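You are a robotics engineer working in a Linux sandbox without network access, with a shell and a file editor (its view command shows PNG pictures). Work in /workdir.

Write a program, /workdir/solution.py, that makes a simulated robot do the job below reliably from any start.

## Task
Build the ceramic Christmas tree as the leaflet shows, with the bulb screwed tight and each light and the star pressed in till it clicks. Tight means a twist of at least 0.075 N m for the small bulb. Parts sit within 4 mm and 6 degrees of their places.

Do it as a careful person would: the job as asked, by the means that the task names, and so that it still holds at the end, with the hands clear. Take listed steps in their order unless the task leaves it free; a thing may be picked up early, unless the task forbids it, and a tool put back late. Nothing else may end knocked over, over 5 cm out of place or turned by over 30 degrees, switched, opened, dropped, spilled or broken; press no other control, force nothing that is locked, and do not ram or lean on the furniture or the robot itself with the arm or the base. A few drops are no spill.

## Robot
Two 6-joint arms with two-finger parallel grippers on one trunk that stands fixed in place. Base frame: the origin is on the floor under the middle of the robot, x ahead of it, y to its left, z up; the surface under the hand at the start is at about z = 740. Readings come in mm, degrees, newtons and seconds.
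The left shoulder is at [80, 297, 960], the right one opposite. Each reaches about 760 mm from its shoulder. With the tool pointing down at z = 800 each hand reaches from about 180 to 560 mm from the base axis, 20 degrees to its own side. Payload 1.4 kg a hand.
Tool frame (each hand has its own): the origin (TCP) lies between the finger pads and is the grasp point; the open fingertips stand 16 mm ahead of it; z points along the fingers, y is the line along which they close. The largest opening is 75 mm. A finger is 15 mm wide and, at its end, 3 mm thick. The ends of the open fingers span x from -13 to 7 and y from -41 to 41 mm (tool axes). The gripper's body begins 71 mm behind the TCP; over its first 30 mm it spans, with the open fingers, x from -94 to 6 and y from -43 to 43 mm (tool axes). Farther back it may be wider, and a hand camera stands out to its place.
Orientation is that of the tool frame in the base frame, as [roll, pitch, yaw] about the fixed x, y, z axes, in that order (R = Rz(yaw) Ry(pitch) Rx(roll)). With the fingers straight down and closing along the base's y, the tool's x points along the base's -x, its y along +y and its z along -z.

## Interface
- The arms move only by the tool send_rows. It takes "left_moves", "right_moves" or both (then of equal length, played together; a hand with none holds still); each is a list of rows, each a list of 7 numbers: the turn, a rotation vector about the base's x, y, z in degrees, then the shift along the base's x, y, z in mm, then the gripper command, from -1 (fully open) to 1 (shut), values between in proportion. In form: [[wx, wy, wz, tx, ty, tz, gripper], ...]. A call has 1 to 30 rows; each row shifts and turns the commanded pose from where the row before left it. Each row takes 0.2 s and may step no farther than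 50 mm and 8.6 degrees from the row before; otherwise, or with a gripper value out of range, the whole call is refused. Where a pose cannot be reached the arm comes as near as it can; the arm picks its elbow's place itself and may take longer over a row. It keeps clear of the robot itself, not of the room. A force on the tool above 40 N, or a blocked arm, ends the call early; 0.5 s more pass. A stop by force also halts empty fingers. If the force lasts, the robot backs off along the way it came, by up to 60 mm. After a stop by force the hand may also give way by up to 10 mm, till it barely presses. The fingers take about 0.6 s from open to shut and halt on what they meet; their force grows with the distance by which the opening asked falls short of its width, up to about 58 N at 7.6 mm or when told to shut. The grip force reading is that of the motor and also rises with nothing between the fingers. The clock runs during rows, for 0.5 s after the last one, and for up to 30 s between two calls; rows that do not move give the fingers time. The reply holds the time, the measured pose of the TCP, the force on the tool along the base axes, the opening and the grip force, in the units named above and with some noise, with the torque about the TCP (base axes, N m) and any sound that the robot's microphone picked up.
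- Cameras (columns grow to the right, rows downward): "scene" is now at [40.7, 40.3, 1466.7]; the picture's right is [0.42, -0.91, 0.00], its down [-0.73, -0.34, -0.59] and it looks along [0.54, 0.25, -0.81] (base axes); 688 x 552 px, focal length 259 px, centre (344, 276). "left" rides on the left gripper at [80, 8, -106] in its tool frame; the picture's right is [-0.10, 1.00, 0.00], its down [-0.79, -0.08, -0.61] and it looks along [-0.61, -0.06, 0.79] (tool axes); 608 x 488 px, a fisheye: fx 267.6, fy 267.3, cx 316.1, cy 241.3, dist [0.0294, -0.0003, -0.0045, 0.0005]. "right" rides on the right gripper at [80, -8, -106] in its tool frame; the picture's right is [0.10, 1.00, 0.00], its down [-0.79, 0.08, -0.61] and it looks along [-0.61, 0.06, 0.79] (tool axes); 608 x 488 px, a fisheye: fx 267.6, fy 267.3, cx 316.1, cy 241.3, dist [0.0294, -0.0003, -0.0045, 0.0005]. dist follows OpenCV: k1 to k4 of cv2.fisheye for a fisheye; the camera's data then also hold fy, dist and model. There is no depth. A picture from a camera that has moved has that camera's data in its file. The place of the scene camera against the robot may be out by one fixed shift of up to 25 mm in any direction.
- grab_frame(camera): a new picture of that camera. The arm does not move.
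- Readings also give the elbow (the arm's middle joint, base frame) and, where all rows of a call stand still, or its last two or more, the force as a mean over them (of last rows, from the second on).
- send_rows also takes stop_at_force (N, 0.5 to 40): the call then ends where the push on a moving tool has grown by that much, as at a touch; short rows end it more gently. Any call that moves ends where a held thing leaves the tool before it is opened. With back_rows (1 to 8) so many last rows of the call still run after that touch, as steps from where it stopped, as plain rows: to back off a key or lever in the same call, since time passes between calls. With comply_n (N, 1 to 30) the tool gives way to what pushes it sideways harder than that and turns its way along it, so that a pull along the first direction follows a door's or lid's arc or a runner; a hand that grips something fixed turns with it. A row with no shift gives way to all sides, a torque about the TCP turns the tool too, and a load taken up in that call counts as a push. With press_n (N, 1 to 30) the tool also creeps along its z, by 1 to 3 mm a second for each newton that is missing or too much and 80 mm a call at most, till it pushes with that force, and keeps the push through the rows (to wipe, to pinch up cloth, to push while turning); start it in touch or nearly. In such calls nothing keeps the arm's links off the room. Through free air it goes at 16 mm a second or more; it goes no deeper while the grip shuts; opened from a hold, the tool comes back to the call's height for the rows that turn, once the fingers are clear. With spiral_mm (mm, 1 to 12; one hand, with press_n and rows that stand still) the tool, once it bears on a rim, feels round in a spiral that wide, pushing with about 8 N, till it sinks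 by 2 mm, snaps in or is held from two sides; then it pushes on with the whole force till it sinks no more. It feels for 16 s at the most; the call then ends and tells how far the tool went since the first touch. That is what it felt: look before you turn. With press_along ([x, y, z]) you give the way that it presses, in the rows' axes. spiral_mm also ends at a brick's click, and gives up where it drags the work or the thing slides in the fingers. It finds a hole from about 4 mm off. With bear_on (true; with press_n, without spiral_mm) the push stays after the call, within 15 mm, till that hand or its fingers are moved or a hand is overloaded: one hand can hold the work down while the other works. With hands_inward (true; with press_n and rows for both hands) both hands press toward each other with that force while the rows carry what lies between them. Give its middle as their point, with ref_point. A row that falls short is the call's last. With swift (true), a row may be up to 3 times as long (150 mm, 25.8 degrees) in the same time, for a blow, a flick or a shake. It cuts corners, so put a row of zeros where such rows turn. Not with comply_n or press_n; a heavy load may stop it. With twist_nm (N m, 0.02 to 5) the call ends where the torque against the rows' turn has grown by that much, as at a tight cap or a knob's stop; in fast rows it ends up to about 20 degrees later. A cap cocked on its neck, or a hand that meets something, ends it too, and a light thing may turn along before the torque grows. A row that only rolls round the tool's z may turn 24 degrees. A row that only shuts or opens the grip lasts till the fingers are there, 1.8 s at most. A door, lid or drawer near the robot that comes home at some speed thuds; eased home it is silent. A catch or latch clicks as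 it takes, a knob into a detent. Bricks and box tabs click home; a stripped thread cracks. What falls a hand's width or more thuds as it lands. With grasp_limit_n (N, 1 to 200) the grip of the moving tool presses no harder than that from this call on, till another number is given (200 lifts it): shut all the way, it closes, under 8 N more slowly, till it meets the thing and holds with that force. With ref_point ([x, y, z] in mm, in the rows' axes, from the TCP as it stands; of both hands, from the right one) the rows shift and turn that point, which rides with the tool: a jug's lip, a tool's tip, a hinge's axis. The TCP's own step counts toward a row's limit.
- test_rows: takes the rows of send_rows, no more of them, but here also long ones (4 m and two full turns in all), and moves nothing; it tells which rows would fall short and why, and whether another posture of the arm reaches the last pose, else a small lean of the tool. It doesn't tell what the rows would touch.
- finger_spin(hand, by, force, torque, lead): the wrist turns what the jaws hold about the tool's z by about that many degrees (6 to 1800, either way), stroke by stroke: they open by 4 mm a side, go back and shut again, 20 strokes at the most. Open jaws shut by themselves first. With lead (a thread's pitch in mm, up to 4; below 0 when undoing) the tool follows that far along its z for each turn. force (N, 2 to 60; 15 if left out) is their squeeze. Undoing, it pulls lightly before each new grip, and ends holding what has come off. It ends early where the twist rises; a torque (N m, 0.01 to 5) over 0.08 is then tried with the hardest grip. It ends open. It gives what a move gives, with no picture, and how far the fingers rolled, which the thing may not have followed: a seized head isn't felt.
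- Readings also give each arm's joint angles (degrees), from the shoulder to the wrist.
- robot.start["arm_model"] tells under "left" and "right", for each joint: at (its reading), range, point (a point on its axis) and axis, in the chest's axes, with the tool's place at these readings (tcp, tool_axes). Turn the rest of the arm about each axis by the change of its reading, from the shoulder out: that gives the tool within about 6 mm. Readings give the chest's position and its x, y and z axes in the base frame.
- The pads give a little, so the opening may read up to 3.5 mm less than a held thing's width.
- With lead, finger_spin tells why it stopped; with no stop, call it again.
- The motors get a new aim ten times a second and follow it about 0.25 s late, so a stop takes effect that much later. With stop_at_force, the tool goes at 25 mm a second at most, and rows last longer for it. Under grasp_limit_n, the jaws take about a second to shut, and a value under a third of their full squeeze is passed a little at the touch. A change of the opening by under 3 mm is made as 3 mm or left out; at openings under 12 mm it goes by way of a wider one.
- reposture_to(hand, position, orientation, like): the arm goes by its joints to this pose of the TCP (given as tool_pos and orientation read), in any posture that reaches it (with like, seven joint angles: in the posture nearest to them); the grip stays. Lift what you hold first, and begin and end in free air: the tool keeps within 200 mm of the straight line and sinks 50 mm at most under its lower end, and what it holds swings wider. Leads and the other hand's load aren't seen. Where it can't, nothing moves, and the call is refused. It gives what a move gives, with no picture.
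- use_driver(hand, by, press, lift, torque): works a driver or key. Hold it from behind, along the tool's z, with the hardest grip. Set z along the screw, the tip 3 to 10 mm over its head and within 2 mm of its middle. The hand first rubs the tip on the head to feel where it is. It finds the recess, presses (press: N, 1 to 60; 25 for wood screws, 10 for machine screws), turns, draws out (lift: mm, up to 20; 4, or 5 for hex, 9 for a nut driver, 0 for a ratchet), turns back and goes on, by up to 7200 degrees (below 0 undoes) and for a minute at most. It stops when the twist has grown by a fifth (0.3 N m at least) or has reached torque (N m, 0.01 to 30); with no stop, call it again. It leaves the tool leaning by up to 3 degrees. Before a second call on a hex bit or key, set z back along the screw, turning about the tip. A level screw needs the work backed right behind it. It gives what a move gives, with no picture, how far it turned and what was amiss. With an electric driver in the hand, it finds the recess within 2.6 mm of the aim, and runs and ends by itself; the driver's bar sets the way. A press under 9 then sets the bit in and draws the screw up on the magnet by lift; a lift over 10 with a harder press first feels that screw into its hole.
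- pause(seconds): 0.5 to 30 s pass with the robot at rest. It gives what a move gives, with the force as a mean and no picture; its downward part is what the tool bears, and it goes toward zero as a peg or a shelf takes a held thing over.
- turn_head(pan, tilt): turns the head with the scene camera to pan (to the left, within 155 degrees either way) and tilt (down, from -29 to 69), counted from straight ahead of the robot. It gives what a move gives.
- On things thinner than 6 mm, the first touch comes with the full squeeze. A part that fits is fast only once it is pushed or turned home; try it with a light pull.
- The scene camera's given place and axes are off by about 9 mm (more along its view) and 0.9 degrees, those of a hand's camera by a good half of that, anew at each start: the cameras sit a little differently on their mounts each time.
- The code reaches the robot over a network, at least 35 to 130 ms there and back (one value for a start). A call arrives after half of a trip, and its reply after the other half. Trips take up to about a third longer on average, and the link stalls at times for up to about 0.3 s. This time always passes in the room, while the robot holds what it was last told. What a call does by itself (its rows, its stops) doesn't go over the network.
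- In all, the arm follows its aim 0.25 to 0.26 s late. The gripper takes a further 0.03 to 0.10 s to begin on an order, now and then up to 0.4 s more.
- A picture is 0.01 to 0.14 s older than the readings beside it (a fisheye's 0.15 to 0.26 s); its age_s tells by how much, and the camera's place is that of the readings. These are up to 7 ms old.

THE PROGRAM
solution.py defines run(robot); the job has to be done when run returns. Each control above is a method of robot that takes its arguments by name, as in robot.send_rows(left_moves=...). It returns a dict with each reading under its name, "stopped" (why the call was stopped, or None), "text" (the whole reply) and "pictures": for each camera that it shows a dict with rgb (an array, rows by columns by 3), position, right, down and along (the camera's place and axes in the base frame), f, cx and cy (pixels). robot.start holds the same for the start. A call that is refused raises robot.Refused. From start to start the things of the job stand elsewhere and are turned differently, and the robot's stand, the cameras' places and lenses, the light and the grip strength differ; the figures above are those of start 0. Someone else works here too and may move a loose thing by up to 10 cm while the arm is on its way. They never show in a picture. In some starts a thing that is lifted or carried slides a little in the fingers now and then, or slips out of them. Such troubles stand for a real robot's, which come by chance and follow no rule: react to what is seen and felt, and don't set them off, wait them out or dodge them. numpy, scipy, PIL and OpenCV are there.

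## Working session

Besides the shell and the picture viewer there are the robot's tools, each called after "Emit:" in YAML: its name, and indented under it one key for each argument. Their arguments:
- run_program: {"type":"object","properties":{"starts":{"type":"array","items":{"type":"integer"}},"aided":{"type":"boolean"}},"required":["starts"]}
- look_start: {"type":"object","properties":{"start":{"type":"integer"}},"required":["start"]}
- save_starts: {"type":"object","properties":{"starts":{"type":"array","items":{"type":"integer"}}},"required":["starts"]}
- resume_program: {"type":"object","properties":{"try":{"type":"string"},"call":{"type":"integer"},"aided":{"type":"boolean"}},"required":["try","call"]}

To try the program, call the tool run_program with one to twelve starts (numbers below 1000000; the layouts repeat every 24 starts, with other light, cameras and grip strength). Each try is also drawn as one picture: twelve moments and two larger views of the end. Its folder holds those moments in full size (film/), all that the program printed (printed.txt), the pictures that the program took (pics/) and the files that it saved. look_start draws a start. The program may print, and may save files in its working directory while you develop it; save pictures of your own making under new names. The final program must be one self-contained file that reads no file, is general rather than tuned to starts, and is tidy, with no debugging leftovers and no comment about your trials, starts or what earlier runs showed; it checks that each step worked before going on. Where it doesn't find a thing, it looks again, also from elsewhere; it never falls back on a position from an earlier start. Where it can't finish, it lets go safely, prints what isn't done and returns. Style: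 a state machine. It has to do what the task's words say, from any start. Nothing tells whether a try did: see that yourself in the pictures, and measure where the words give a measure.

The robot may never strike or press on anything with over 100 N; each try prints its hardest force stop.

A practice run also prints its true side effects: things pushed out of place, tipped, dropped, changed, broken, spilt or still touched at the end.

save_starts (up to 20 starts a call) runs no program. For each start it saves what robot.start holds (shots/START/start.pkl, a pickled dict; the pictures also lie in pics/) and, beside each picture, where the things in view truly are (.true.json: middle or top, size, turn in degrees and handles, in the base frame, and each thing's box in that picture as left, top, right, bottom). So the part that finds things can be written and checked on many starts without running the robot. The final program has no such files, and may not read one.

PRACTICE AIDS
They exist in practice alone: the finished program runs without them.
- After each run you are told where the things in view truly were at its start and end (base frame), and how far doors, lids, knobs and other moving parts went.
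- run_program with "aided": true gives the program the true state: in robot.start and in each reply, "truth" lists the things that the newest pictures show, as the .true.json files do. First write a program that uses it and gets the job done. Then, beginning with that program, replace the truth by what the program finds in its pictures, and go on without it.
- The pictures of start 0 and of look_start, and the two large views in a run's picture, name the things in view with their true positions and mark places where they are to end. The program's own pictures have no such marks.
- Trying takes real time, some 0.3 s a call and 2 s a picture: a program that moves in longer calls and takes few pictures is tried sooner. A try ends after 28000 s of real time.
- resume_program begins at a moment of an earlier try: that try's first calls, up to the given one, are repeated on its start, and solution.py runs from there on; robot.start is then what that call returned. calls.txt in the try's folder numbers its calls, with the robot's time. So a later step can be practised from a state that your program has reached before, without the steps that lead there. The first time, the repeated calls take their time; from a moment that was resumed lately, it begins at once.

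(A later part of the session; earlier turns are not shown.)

View /tmp/m.png

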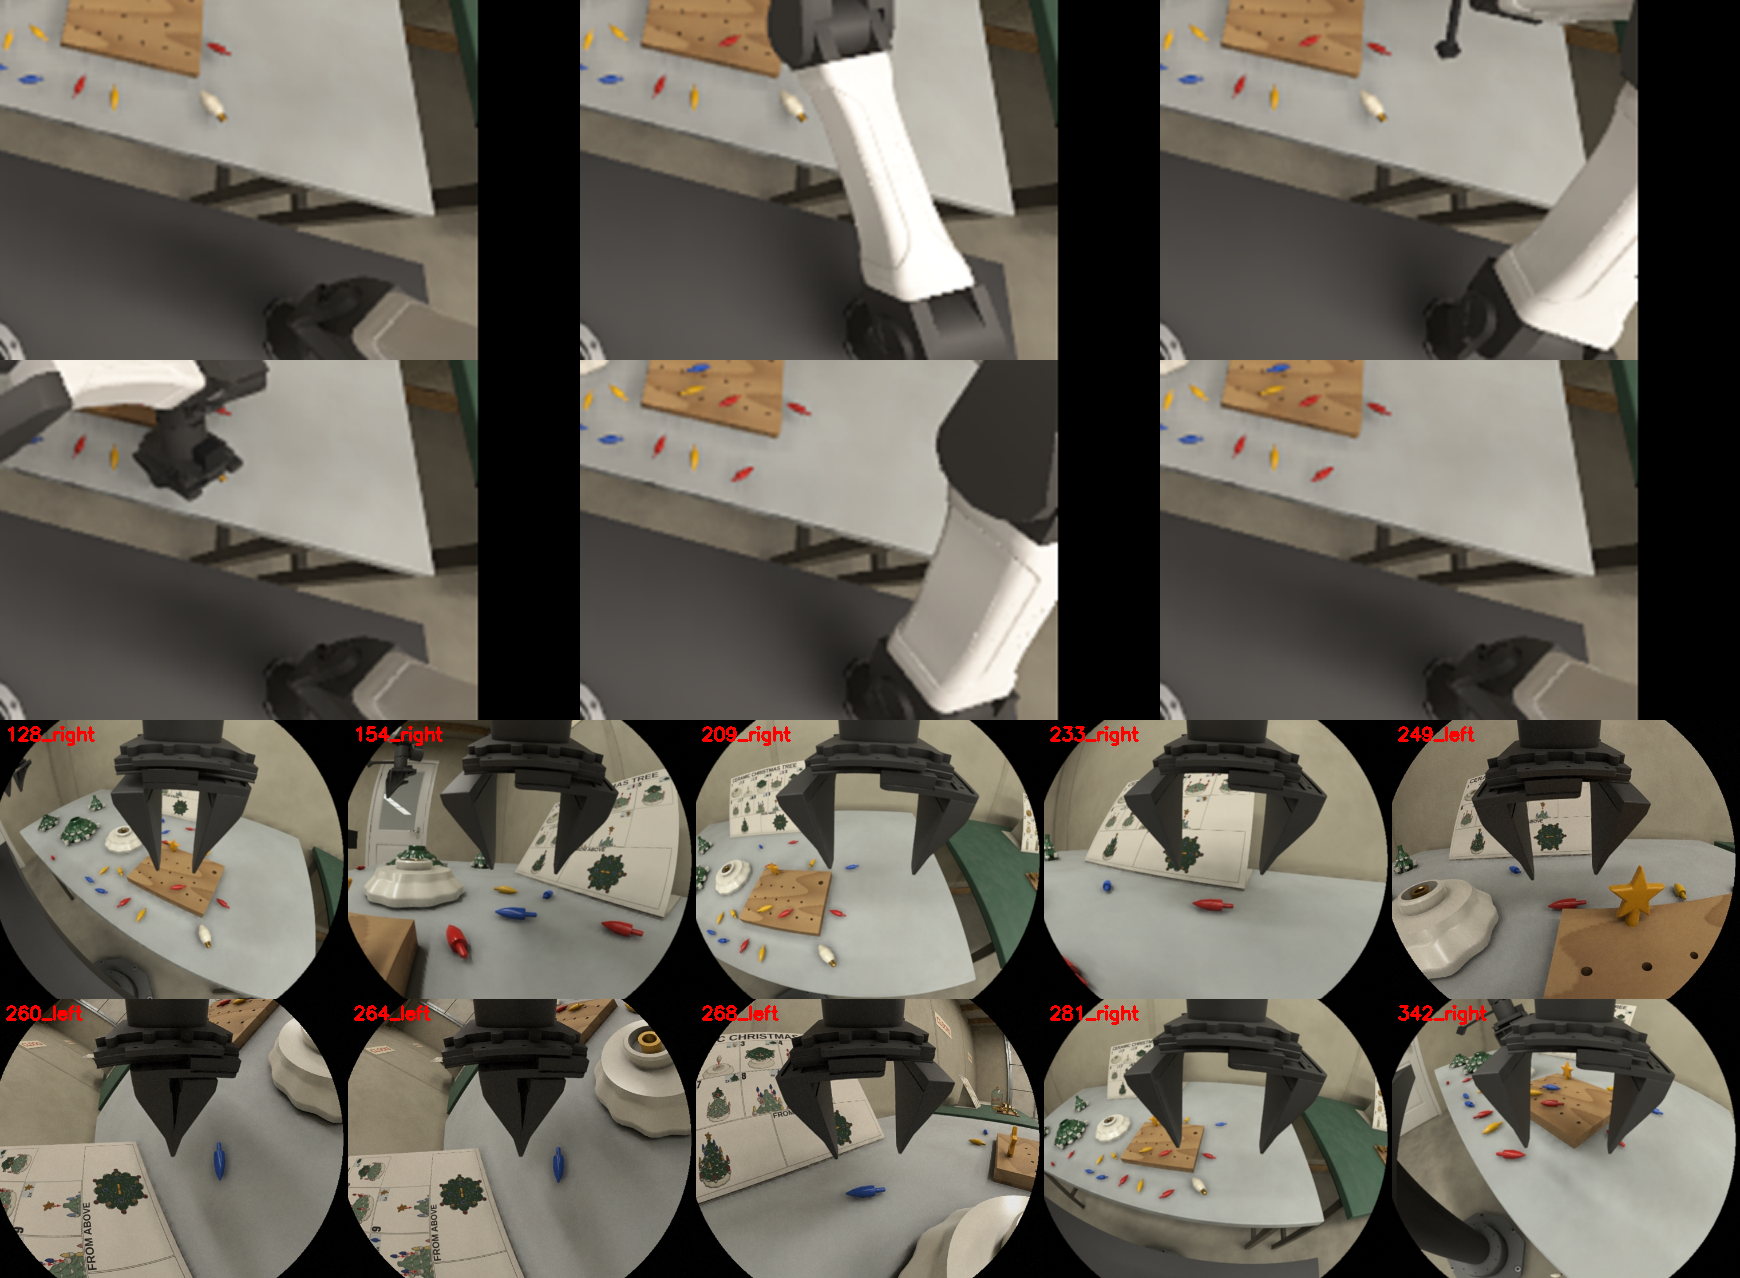

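View /tmp/n.png

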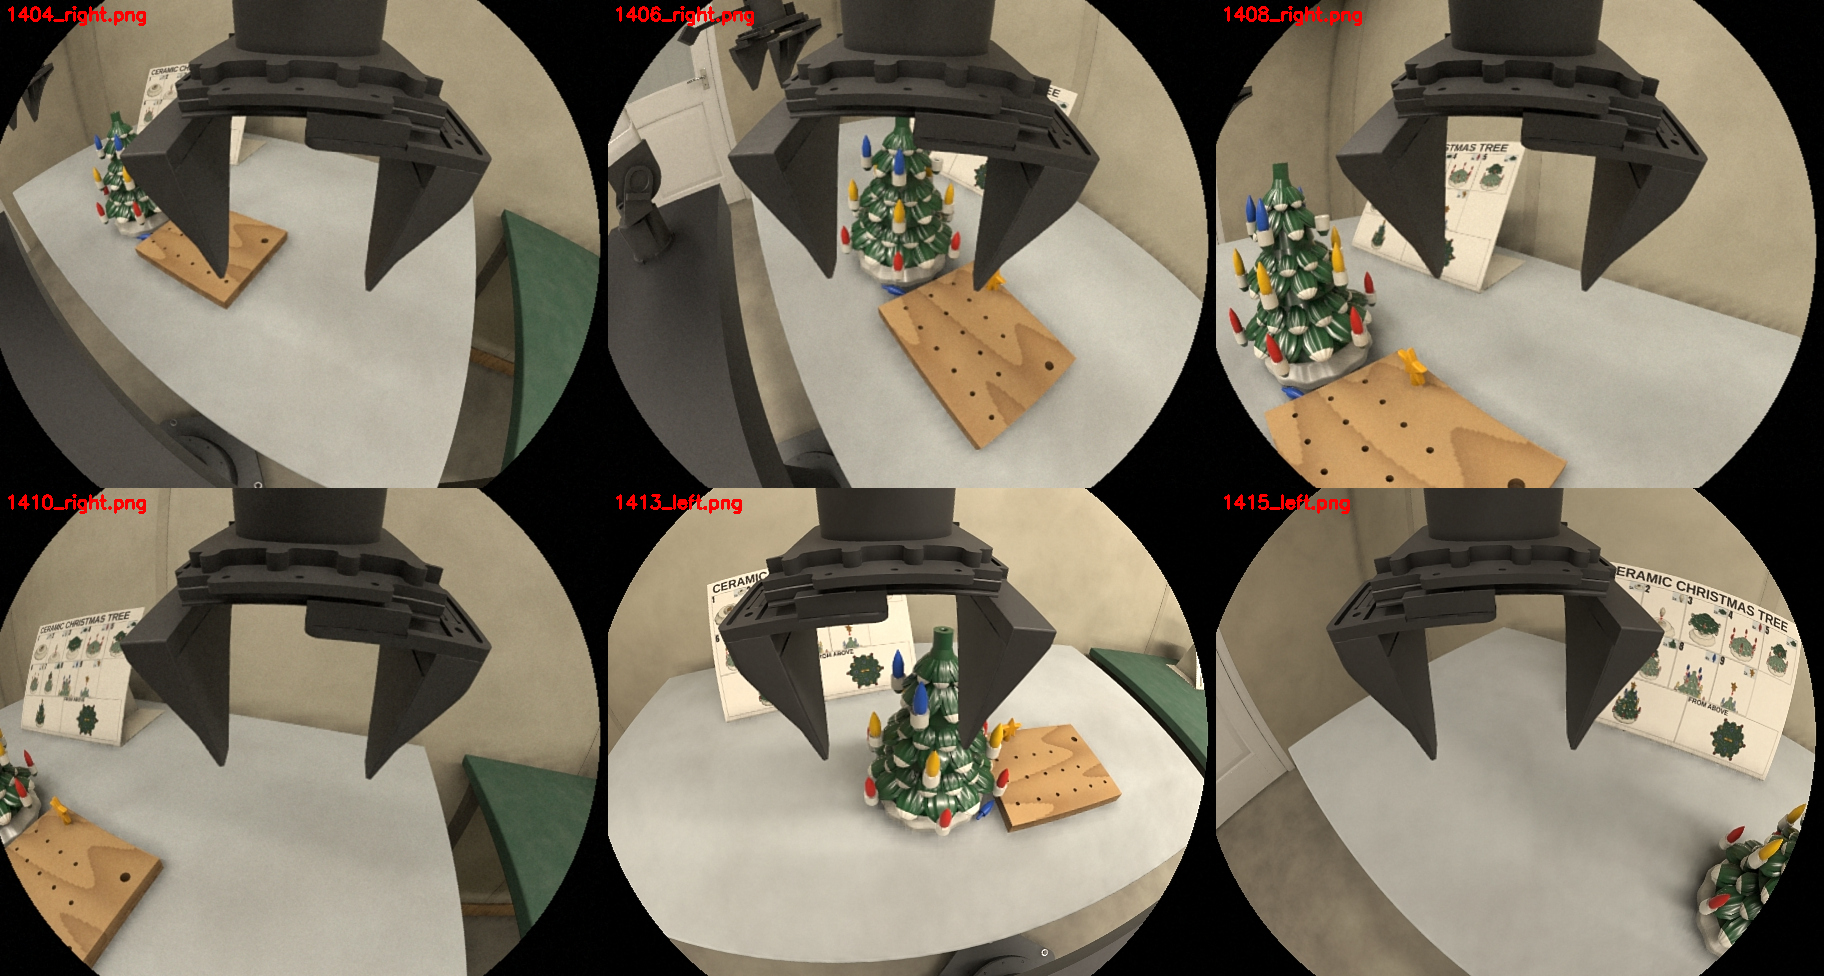

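```bash
cd /workdir/dev; cat src/60_builder.py
```

```text
# ---------------------------------------------------------------- the job

class Builder:
    """The job as a state machine: each state does one step, checks it and names the next state."""

    def __init__(self, robot):
        self.scene = Scene()
        self.rig = Rig(robot, self.scene)
        self.left, self.right = self.rig.arms
        self.hands, self.planner = Hands(self.rig, self.scene), Planner(self.scene, self.left, self.right)
        self.site = self.station = self.socket = self.mouth = None
        self.parts = self.steps = self.surveys = self.trims = self.turns = self.stops = 0
        self.ready, self.troubles = False, []

    def step(self, state):
        """Run one state. Trouble leads to recovery, and too much of it since the last new part to giving up."""
        if self.scene.parts > self.parts:
            self.parts, self.steps, self.troubles = self.scene.parts, 0, []
        self.steps += 1
        if self.steps > 90 or len(self.troubles) > 10:
            state = "give_up"
        try:
            return getattr(self, state)()
        except (Trouble, ValueError, cv2.error) as trouble:
            print(f"{state}: {trouble}")
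            self.troubles.append(state)
            if isinstance(trouble, Stuck):
                self.scene.failures.clear()
            return None if state == "give_up" else "choose" if isinstance(trouble, Moved) else "recover"

    @property
    def tight(self):
        return self.stops == 3

    @property
    def skew(self):
        """Degrees by which the left hand stands otherwise when the same step has gone wrong more than once."""
        return 12 * (len(self.troubles) % 3 == 2)

    def fitted(self, kind):
        return any(piece.kind == kind for piece in self.scene.fitted)

    def calibrate(self):
        """Let each camera see the board's holes from many sides, to learn how arm and camera truly stand."""
        rig, views, middle = self.rig, [], {}
        for arm in rig.arms:
            arm.calibration = np.zeros(17)
            rig.jaws(arm, 75)
            rig.park(arm)
        for arm in rig.arms:
            for guess in ([450, 0], [450, -120], [450, 120], [330, 0], [560, 0]):
                view = rig.view(arm, [*guess, BOARD_TOP], (340, 300), pitches=(20, 35, 45))
                middle[arm] = rough_board(view) if view else None
                if middle[arm] is not None:
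                    break
            else:
                raise Trouble("the board is not to be seen")
            for q in viewpoints(arm, middle[arm], 9):
                rig.go(arm, q)
                views.append(rig.look(arm))
            rig.park(arm)
        calibration = Calibration(rig.arms, views, middle)
        overview = self.overview()
        self.scene.board = calibration.board
        views += overview
        calibration.use_lights(views, gather([light for view in views for light in lights_in(view, self.scene)]))
        self.scene.board = calibration.board
        take_stock(self.scene, overview)
        return "choose"

    def overview(self):
        """Pictures of the whole table, each time from other places."""
        rig, views = self.rig, []
        shift = np.array([(0, 0), (-40, 70), (40, -70), (-70, -40)][self.surveys % 4])
        self.surveys += 1
        for arm, row in ((self.right, (-250, 0)), (self.left, (230, 480, 700))):
            views += [rig.view(arm, [*(shift + (350, y)), TABLE], (330, 290, 400), pitches=(10, 20, 30)) for y in row]
            views += [rig.view(arm, [*(shift + (620, y)), TABLE], (330, 360), pitches=(25, 35, 45)) for y in row[::-1]]
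            rig.park(arm)
        return [view for view in views if view]

    def survey(self):
        take_stock(self.scene, self.overview())
        return "choose"

    def choose(self):
        """The next step of the leaflet."""
        tier = self.scene.top
        if tier.foot is None:
            raise Trouble("the base is not to be seen")
        if tier is self.scene.base:
            if not self.ready or apart(self.site, tier.foot) > 12:
                return "plan"
            if not self.tight:
                return "tighten" if self.fitted("bulb") else "set_bulb"
        if len(tier.filled) < tier.count:
            return "present"
        if tier is not self.scene.tiers[-1]:
            return "stack"
        return "inspect" if self.fitted("star") else "star"

    def plan(self):
        """Settle where the tree is to stand, and from which side the pieces go in."""
        choice = self.planner.site()
        if choice is None:
            raise Trouble("there is no place for the tree that both arms reach")
        self.site, self.station, self.ready = *choice, False
        self.planner.settle(*choice)
        return "clear"

    def clear(self):
        """Lay aside the pieces that are in the base's way, or that the tree would make hard to get at."""
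        scene, planner = self.scene, self.planner
        tree = [tier.at(self.site, 3) for tier in scene.tiers]
        for piece in sorted(scene.loose("bulb", *COLOURS), key=lambda piece: apart(piece.middle, self.site)):
            later = tree[:("bulb", *COLOURS).index(piece.kind)]
            for _ in range(8):
                if not (piece in planner.in_the_way(self.site) or planner.hindered(piece, later)):
                    break
                if not self.improve([piece], tree):
                    break
        self.ready = apart(self.site, scene.base.foot) < 8
        return "choose" if self.ready else "shift"

    def shift(self):
        """Bring the base to where both arms can work on it."""
        hands, base = self.hands, self.scene.base
        carry = self.planner.for_carrying(base, self.site, bearing(self.site - self.left.foot))
        if carry is None or self.planner.in_the_way(self.site):
            raise Stuck("the base cannot be brought nearer")
        hands.take(base, carry[0])
        hands.lift(self.left, 25)
        if hands.stand(self.site, carry[1], 25) > 4:
            raise Trouble("the base does not stand flat")
        self.rig.release(self.left, 75)
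        self.scene.carry_along(base)
        return "clear"

    def improve(self, pieces, later=()):
        """Move one of the pieces to a better place, or make room round it, or roll it nearer. Returns if it did."""
        hands, planner = self.hands, self.planner
        for piece in pieces:
            detour = planner.detour(piece, later)
            if detour:
                hands.move(piece, *detour)
                return True
        for piece in pieces:
            for other in sorted(self.scene.loose("bulb", *COLOURS), key=lambda near: apart(near.middle, piece.middle)):
                detour = 0 < apart(other.middle, piece.middle) < 150 and planner.detour(other, later)
                if detour and apart(detour[1].middle, piece.middle) > 150:
                    hands.move(other, *detour)
                    return True
            stroke = planner.stroke(piece)
            if stroke:
                hands.rake(piece, stroke)
                return True
        return False

    def prepare(self, kind):
        """A piece of a kind and a grasp with which the right hand can set it in; it is moved first if need be."""
        pieces = self.scene.loose(kind)
        if not pieces:
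            raise Trouble(f"no loose {NAMES[kind]} is to be seen")
        for _ in range(8):
            for piece in pieces:
                grasp = self.planner.for_setting(piece, self.scene.obstacles(piece))
                if grasp:
                    return piece, grasp
            if not self.improve(pieces):
                break
        raise Stuck(f"no {NAMES[kind]} lies so that it can be taken")

    def fetch(self, piece, grasp):
        self.hands.take(piece, grasp)
        self.hands.lift(self.right)

    def pluck(self, kind, mouth):
        """Take out a piece that has been left standing loose in a mouth, and lay it down."""
        piece = Piece.stood(kind, mouth + 4 * UP, self.station)
        self.hands.take(piece, Grasp(self.right, self.station + 180, SETTING_PITCHES[kind][0], 34), look=False)
        self.scene.pieces.append(piece)
        self.empty(self.right)
        return "choose"

    def fix(self, piece, mouth):
        """Note that the piece in the right hand now stands in the tree."""
        piece.foot, piece.axes = mouth - PEG_LENGTH * UP, self.right.pose()[1] @ self.right.held_axes
        self.scene.pieces.remove(piece)
        self.scene.fitted.append(piece)

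    def set_bulb(self):
        """Stand the bulb in its socket."""
        hands, base = self.hands, self.scene.base
        if not self.scene.loose("bulb"):
            self.scene.fitted.append(Piece.stood("bulb", base.foot + 55 * UP))
            return "tighten"
        bulb, grasp = self.prepare("bulb")
        hands.watch(base.foot + base.height * UP, self.station, self.skew)
        self.fetch(bulb, grasp)
        if not find_again(hands.watch(base.foot + base.height * UP, self.station, self.skew), self.scene, base):
            raise Trouble("the base is not where it was")
        mouth = base.foot + base.height * UP
        hands.insert(mouth, self.station + 180, WELL_MARKS)
        self.fix(bulb, mouth + 8 * UP)
        self.rig.release(self.right, 40, 40)
        return "choose"

    def tighten(self):
        """Give the bulb a turn. It is tight once the twist has stopped the wrist three times in a row."""
        self.turns += 1
        self.stops = self.stops + 1 if self.hands.screw(0.1 + 0.01 * self.stops) else 0
        if self.turns > 12 and not self.stops:
            raise Trouble("the bulb does not come tight")
        return "choose"

    def untrue(self, tier):
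        """Look at the top of the tree, and if no socket points to the station, turn one there and return True."""
        if not find_again(self.rig.look(self.left), self.scene, tier):
            raise Trouble(f"the {tier.name} is not where it was")
        self.scene.carry_along(tier)
        if tier is self.scene.base or self.trims > 2:
            return False
        socket = min(range(tier.count), key=lambda k: abs(wrap(tier.yaw + 360 * k / tier.count - self.station)))
        if abs(wrap(tier.yaw + 360 * socket / tier.count - self.station)) < 2.5:
            return False
        self.trims += 1
        self.hands.swing(tier, socket, self.station)
        self.rig.release(self.left, 75)
        return True

    def stack(self):
        """Set the next tier on the tree."""
        rig, hands, arm, below, tier = self.rig, self.hands, self.left, self.scene.top, self.scene.next_tier
        if tier.foot is None:
            raise Trouble(f"the {tier.name} is not to be seen")
        carry = self.planner.for_carrying(tier, np.r_[below.foot[:2], tier.seat], self.station + 110)
        if carry is None:
            return "draw"
        grasp, yaw = carry
        rig.jaws(arm, 75)
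        if tier.level == TABLE:
            rig.hover(arm, tier.at(below.foot).grasp(yaw, grasp.pitch), 15)
            if self.untrue(below):
                return "choose"
        hands.take(tier, grasp)
        hands.lift(arm)
        if hands.stand(below.foot + (tier.seat - below.level) * UP, yaw, tier.clearance) > 6.5:
            raise Trouble(f"the {tier.name} does not go down on its seat")
        tier.stacked, tier.level, self.trims = True, tier.seat, 0
        rig.release(arm, 75)
        return "choose"

    def draw(self):
        """Bring the next tier nearer where it stands too far off for a good grasp."""
        hands, arm, tier = self.hands, self.left, self.scene.next_tier
        self.rig.reset(arm)
        view = self.rig.view(arm, tier.foot, (250, 290, 330, 400))
        if not (view and find_again(view, self.scene, tier)):
            raise Trouble(f"the {tier.name} is not where it was")
        choice = self.planner.for_drawing(tier)
        if choice is None or apart(tier.foot, arm.foot) < 500:
            raise Stuck(f"the {tier.name} cannot be reached")
        grasp, yaw, place = choice
        hands.take(tier, grasp, look=False)
        hands.lift(arm, 30)
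        hands.stand(place, yaw, 30)
        self.rig.release(arm, 75)
        return "stack"

    def present(self):
        """The left hand turns the next socket to the station, holds the tier down and sees that the socket is open."""
        rig, tier = self.rig, self.scene.top
        if self.scene.loose(tier.colour):
            self.prepare(tier.colour)
        self.socket = min(set(range(tier.count)) - set(tier.filled),
                          key=lambda k: (tier.yaw + 360 * k / tier.count - self.station + 25) % 360)
        self.hands.swing(tier, self.socket, self.station, 90 + self.skew)
        for force in (9, 20):
            rig.press(self.left, force)
        expected = tier.socket(self.socket)
        mouths = open_sockets(rig.look(self.left), expected, 28)
        if not len(mouths):
            return self.pluck(tier.colour, expected)
        self.mouth = min(mouths, key=lambda mouth: apart(mouth, expected))
        return "light"

    def light(self):
        """The right hand presses a light into the open socket."""
        rig, hands, tier = self.rig, self.hands, self.scene.top
        light, grasp = self.prepare(tier.colour)
        if not self.left.push:
            return "present"
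        self.fetch(light, grasp)
        if not self.left.push:
            raise Trouble(f"the left hand no longer holds the {tier.name} down")
        rig.clicked = False
        try:
            hands.press_in(self.mouth, self.station + 180, SOCKET_MARKS)
        finally:
            if rig.clicked:
                tier.filled.append(self.socket)
                self.scene.pieces.remove(light)
        rig.release(self.right, 26, 25)
        rig.leave_tree(self.left)
        return "choose"

    def star(self):
        """Press the star into the top, its plane along a line of the sockets."""
        rig, hands, tier = self.rig, self.hands, self.scene.top
        mouth = tier.foot + tier.height * UP
        if not self.scene.loose("star"):
            return self.pluck("star", mouth)
        rig.reset(self.right)
        rig.jaws(self.left, 75)
        rig.hover(self.left, tier.grasp(self.station + 110, HOLDING_PITCH), 60, 45)
        if self.untrue(tier):
            return "choose"
        star, grasp = self.prepare("star")
        mouth = tier.foot + tier.height * UP
        hands.watch(mouth, self.station, self.skew)
        self.fetch(star, grasp)
        mouth = sight(hands.watch(mouth, self.station, self.skew), *STEM_MARKS[1], mouth, 10)[0]
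        hands.press_in(mouth, self.station + 180, STEM_MARKS)
        self.fix(star, mouth)
        across = abs(wrap(star.yaw - self.station, 180)) > 45
        tier.axes = turn([0, 0, self.station - 90 * across + wrap(tier.yaw - self.station, 90)])
        hands.shove(self.right, tier, self.station + 120)
        rig.release(self.right, self.right.gap + 24, 30)
        return "inspect"

    def inspect(self):
        """Turn the star with its tier if it has gone in across the sockets' line, and see that it stands on the top."""
        rig, hands, tier, star = self.rig, self.hands, self.scene.top, self.scene.fitted[-1]
        rig.park(self.right)
        if abs(wrap(tier.yaw - self.station)) > 5:
            hands.swing(tier, 0, self.station, 180)
            star.axes = tier.axes
            hands.shove(self.left, tier, self.station + 120)
            rig.release(self.left, 75)
            rig.shift(self.left, 70 * heading(self.station))
        model = Piece.stood("star", tier.foot + tier.height * UP, self.station)
        if sight(hands.watch(model.foot, self.station), star.colour, model.shape, model.foot, 10, model.axes)[1] < 0.5:
            self.scene.fitted.remove(star)
            raise Trouble("the star does not stand on the tree")
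        rig.park(self.left)
        print("The tree is built.")

    def empty(self, arm):
        """Put down what a hand holds, or let go of it where it stands, and draw the hand up."""
        hands, thing = self.hands, arm.held
        self.rig.ease(arm)
        if thing is None or arm.gap < 2 or (isinstance(thing, Tier) and thing.stacked):
            self.rig.release(arm, 75 if arm.gap > 15 else 30)
        elif isinstance(thing, Tier):
            hands.lift(arm)
            hands.stand(arm.taken_from, arm.hold.yaw, RISE)
            self.rig.release(arm, 75)
        else:
            hands.lift(arm, 20)
            choice = self.planner.place_for(thing, [arm.hold])
            if choice is None:
                raise Trouble(f"there is no place to lay the {thing.name}")
            hands.lay(arm, choice[1])

    def recover(self):
        """Empty the hands, draw both arms back and look at everything anew. If that has failed, the left goes first."""
        arms = self.rig.arms if self.troubles[-1] == "recover" and len(self.troubles) % 2 else self.rig.arms[::-1]
        for arm in arms:
            self.empty(arm)
        for arm in arms:
            self.rig.reset(arm)
        return "survey" if self.scene.extent is not None else "calibrate"

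    def give_up(self):
        """Tell what is not done, and let go."""
        scene = self.scene
        undone = ["the bulb"] * (not self.tight)
        for tier in scene.tiers:
            undone += [f"the {tier.name}"] * (not tier.stacked)
            undone += [f"{tier.count - len(tier.filled)} of the {tier.colour} lights"] * (len(tier.filled) < tier.count)
        print("Not done:", ", ".join(undone + ["the star"] * (not self.fitted("star"))) or "the last check")
        for arm in (self.right, self.left):
            try:
                self.empty(arm)
            except Trouble:
                self.hands.put_down(arm)
        for arm in self.rig.arms:
            self.rig.park(arm)


def run(robot):
    builder, state = Builder(robot), "calibrate"
    while state:
        state = builder.step(state)
```

```bash
cd /workdir/dev; cat src/55_plan.py
```

```text
# ---------------------------------------------------------------- planning

Grasp = collections.namedtuple("Grasp", "arm yaw pitch gap slide", defaults=[0.0])
Stroke = collections.namedtuple("Stroke", "arm pose pull")
# Pitches of the right hand as it sets a piece in upright. The higher tiers leave less room beside the left hand.
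SETTING_PITCHES = {"bulb": (55,), "red": (55, 65, 50), "yellow": (55, 65, 50), "blue": (65,), "star": (55,)}
HOLDING_PITCH = 25
RISE = 45.0


def fits(arm, pose, gap, obstacles, rise=RISE, spare=3.0):
    """Whether an arm can come straight down on a pose, with room to spare. With under none, a finger may brush."""
    position, rotation = pose
    if np.linalg.norm(position - rotation @ [44, 0, 240] - arm.foot) > 600:
        return False
    hand = arm.hand(position + 4 * UP, rotation, gap)
    hand[2 * len(FINGER):, 3] += max(2 * spare, 4 - spare)
    shut = arm.hand(position + 4 * UP, rotation, max(gap - 17, 0))[:2 * len(FINGER)]
    if obstacles.room(hand) < spare or between(shut, obstacles.balls) < spare:
        return False
    low = arm.solve(position, rotation, spare=max(spare + 1, 1.5))
    high = None if low is None else arm.solve(position + rise * UP, rotation, low, spare=max(spare + 1, 1.5))
    return high is not None and min(obstacles.room(arm.body(high, gap)), obstacles.room(arm.body(low)[-7:])) > 8


def holding(thing, grasp):
    """A grasp with its heading counted from that of the piece as it would lie: the fingers pull it square."""
    if isinstance(thing, Tier):
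        return grasp
    if not thing.lying:
        return grasp._replace(yaw=0, pitch=grasp.pitch - 90)
    return grasp._replace(yaw=90 * round((grasp.yaw - thing.yaw) / 90))


def laying(laid, hold):
    """Pose of the tool that lays a piece down."""
    position, rotation = laid.grasp(laid.yaw + hold.yaw, max(hold.pitch, -35), hold.slide)
    return position + (1.0 + 0.3 * max(-35 - hold.pitch, 0)) * UP, rotation


class Planner:
    """Chooses grasps and places."""

    def __init__(self, scene, left, right):
        self.scene, self.left, self.right = scene, left, right
        self.holder = NO_BALLS

    def settle(self, place, station):
        """Keep the room free that the left arm takes up while it holds the tiers down."""
        poses = [tier.at(place).grasp(station + 90, HOLDING_PITCH) for tier in self.scene.tiers]
        self.holder = np.vstack([self.left.body(self.left.solve(*pose), 50) for pose in poses])

    def nearer_first(self, piece):
        return sorted((self.left, self.right), key=lambda arm: apart(arm.foot, piece.middle))

    def workable(self, thing, grasps, obstacles, spare=3.0):
        """Those grasps that have room and have not failed on a thing that lay just so."""
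        failed = [grasp for place, grasp in self.scene.failures if apart(place, thing.middle) < 10]
        for grasp in grasps:
            if not any(grasp.arm is old.arm and grasp.pitch == old.pitch and abs(wrap(grasp.yaw - old.yaw)) < 10
                       for old in failed):
                if fits(grasp.arm, thing.grasp(grasp.yaw, grasp.pitch, grasp.slide), grasp.gap, obstacles, spare=spare):
                    yield grasp

    def for_setting(self, piece, obstacles):
        """A grasp with which the right hand can set the piece in, or None."""
        pitches, gap = SETTING_PITCHES[piece.kind], piece.width + 17
        if piece.lying:
            ways = [(piece.yaw, pitch - 90 + 18 * (piece.axes[2, 2] > 0.2)) for pitch in pitches if pitch >= 55]
        elif piece.kind == "star":
            ways = [(piece.yaw + way + skew, pitches[0]) for skew in either_way(15, 30) for way in (0, 180)]
            gap = 40
        else:
            ways = [(bearing(piece.foot - self.right.foot) + side, pitch)
                    for pitch in pitches for side in either_way(25, 50, 75)]
        for grasp in self.workable(piece, [Grasp(self.right, *way, gap) for way in ways], obstacles):
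            position, rotation = piece.grasp(grasp.yaw, grasp.pitch)
            angles = [self.right.solve(position + rise * UP, rotation) for rise in (0, RISE)]
            if all(q is not None and between_arms(self.right.body(q, 50), self.holder) > 35 for q in angles):
                return grasp
        return None

    def for_moving(self, piece, obstacles, easy=False):
        """Grasps with which the piece can be lifted and laid down, the better first."""
        arms, width, pitches = self.nearer_first(piece), piece.width, (10, 25, -10, 35, 45, -25, -35)

        def lengthwise(gap, skews=(0,), slides=(0,), pitches=pitches):
            return [Grasp(arm, piece.yaw + way + skew, pitch, gap + 0.2 * abs(skew), slide) for skew in skews
                    for slide in slides for pitch in pitches for arm in arms for way in (0, 180)]

        if not piece.lying:
            sideways = [Grasp(arm, bearing(piece.foot - arm.foot) + side, pitch, 28)
                        for arm in arms for pitch in (50, 45) for side in either_way(25, 50, 75)]
            yield from self.workable(piece, sideways, obstacles)
            return
        yield from self.workable(piece, lengthwise(width + 17) + lengthwise(width + 10, either_way(15)), obstacles)
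        if not easy and piece.kind != "star":
            endwise = lengthwise(piece.length - 2, (90,), pitches=(*pitches, 50))
            askew = lengthwise(width + 10, either_way(15, 30), either_way(7), (*pitches, 50))
            by_peg = lengthwise(13, either_way(15), (-14,)) * (piece.kind in COLOURS)
            for spare in (3.0, 1.0, -1.5):
                yield from self.workable(piece, endwise + askew + by_peg, obstacles, spare)

    def resting_places(self, piece, obstacles, ready=True):
        """The piece laid in free places: ready for the right hand to set it in, or else just easy to take again."""
        for place in self.scene.places():
            if obstacles.room(np.array([[*place[:2], place[2] + 48, 0]])) > 44:
                yaws = bearing(place - self.right.foot) + np.array([-90, 90, -70, 70, -105, 105])
                for yaw in yaws if ready else range(0, 360, 90):
                    laid = Piece.laid(piece.kind, place, yaw, place[2])
                    if between(placed(laid.bulk(), laid.foot, laid.axes), obstacles.balls) > 24:
                        if self.for_setting(laid, obstacles) if ready else any(self.for_moving(laid, obstacles, True)):
                            yield laid

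    def place_for(self, piece, grasps, later=()):
        """One of the grasps, and a place to lay the piece that stays handy once the later things stand. Or None.

        The last few places that are ready for setting are kept for pieces that are due at once.
        """
        now = self.scene.obstacles(piece)
        then = now.plus(later)
        ready = list(self.resting_places(piece, then))
        aside = (laid for laid in self.resting_places(piece, then, False)
                 if all(apart(laid.middle, other.middle) > 60 for other in [piece, *ready]))
        scarce = later and len({tuple(laid.middle.round()) for laid in ready}) < 4
        for places in (aside, ready) if scarce else (ready, aside):
            for grasp in grasps:
                places, fresh = itertools.tee(places)
                for laid in fresh:
                    if fits(grasp.arm, laying(laid, grasp), grasp.gap, now):
                        return grasp, laid
        return None

    def detour(self, piece, later=()):
        """A grasp on a piece and a better place for it, or None."""
        grasps = itertools.islice(self.for_moving(piece, self.scene.obstacles(piece)), 8)
        holds = {holding(piece, grasp): grasp for grasp in list(grasps)[::-1]}
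        choice = holds and self.place_for(piece, list(holds)[::-1], later)
        return (holds[choice[0]], choice[1]) if choice else None

    def stroke(self, piece):
        """How shut fingers, laid flat on a piece that cannot be taken where it lies, can roll it nearer. Or None."""
        obstacles = self.scene.obstacles(piece)
        ways = itertools.product((24, 19, 14, 9), either_way(20, 40), self.nearer_first(piece), (55, 60, 45), (90, -90))
        for beyond, side, arm, pitch, spin in ways if piece.lying else ():
            out = heading(bearing(piece.middle - arm.foot) + side)
            rotation = attitude(bearing(out), pitch) @ turn([0, 0, spin])
            position, pull = piece.middle + beyond * out - rotation @ [3, 0, 16], -(beyond + 16) * out
            if obstacles.room(np.array([[*(piece.middle - 25 * out + 11 * UP), 0]])) > 14 and all(
                    fits(arm, (at, rotation), 0, obstacles, spare=0.5) for at in (position, position + pull)):
                return Stroke(arm, (position, rotation), pull)
        return None

    def hindered(self, piece, later):
        """Whether a piece had better be moved before the later things stand."""
        then = self.scene.obstacles(piece).plus(later)
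        return not (self.for_setting(piece, then) or any(self.for_moving(piece, then, easy=True)))

    def for_carrying(self, tier, foot, yaw, pitches=(20, 30, 10, 40, 50), spare=3.0):
        """A grasp on a tier or the base, and a heading near yaw at which it can be set on a place. Or None."""
        arm, goal = self.left, copy.copy(tier)
        goal.foot, obstacles = foot, self.scene.obstacles(tier)
        grasps = [Grasp(arm, bearing(tier.foot - arm.foot) + side, pitch, 75)
                  for pitch in pitches for side in either_way(20, 45)]
        for grasp in self.workable(tier, grasps, obstacles, spare):
            for side in either_way(20, 40, 60):
                if fits(arm, goal.grasp(yaw + side, grasp.pitch), 60, obstacles, tier.clearance, spare):
                    return grasp, yaw + side
        return None

    def for_drawing(self, tier):
        """A grasp on a far tier, a heading, and a free place nearer to the arm on which to set it. Or None."""
        obstacles, out = self.scene.obstacles(tier), bearing(tier.foot - self.left.foot)
        rim = np.array([[*((tier.ring + 7) * heading(a) + 25 * UP), 0] for a in range(0, 360, 20)])
        for spare, back, side in itertools.product((3.0, 0.5), (130, 100, 70, 40), either_way(30)):
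            place = np.r_[(tier.foot - back * heading(out + side))[:2], TABLE]
            if obstacles.room(rim + [*place, 0]) > 15:
                carry = self.for_carrying(tier, place, out, (55, 60, 65, 70, 74, 78, 79), spare)
                if carry:
                    return *carry, place
        return None

    def station(self, place, obstacles):
        """Bearing from a tree at this place on which the right hand can set in all lights and the star, or None."""
        for station in bearing(self.right.foot - place) + np.array(either_way(10, 20, 30)):
            poses = [(self.left, np.r_[place[:2], 820], attitude(bearing(place - self.left.foot)))]
            for tier in self.scene.tiers:
                ghost = tier.at(place)
                mouth = ghost.foot + tier.mouth * UP + tier.ring * heading(station)
                poses += [(self.left, *ghost.grasp(station + 90 + turn_by, HOLDING_PITCH))
                          for turn_by in (0, 360 / tier.count)]
                poses += [(self.right, *Piece.stood(tier.colour, mouth).grasp(station + 180, pitch))
                          for pitch in SETTING_PITCHES[tier.colour][:2]]
            star = Piece.stood("star", ghost.foot + ghost.height * UP)
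            poses.append((self.right, *star.grasp(station + 180, SETTING_PITCHES["star"][0])))
            if all(fits(arm, pose, 60, obstacles, 32) for arm, *pose in poses):
                return station
        return None

    def site(self):
        """The nearest place for the base at which both arms can do all their work, and its station. Or None."""
        scene, base = self.scene, self.scene.base
        fixed = scene.obstacles(base, *[piece for piece in scene.pieces if piece.kind != "star"])

        def cost(place):
            return apart(place, base.foot) + 40 * len(self.in_the_way(place))

        for step, margin in ((12, 1.0), (7, 0.4)):
            grid = [base.foot + [x, y, 0] for x in np.arange(-28, 15) * step for y in np.arange(-28, 23) * step]
            for place in sorted((place for place in grid if apart(place, base.foot) < 250), key=cost):
                moved = margin * (apart(place, base.foot) > 1)
                rim = np.array([[*place[:2], 790, 0]]) + [[*(85 * heading(a)), 0] for a in range(0, 360, 15)]
                near, far = apart(place, self.left.foot), apart(place, self.right.foot)
                if 320 + 10 * moved < near < 452 - 12 * moved and far < 660 - 15 * moved:
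                    if not moved or min(fixed.room(rim - [0, 0, 28, 0]), fixed.room(rim) - 10) > 15 * margin:
                        station = self.station(place, fixed)
                        if station is not None:
                            return place, station
        return None

    def in_the_way(self, place):
        """The pieces that the base would come near on its way to a place."""
        start = self.scene.base.foot
        way = np.linspace(start, place, 8)[:, :2]
        return [piece for piece in self.scene.pieces if apart(place, start) > 1
                and cdist(way, placed(piece.bulk(), piece.foot, piece.axes)[:, :2]).min() < 90]
```

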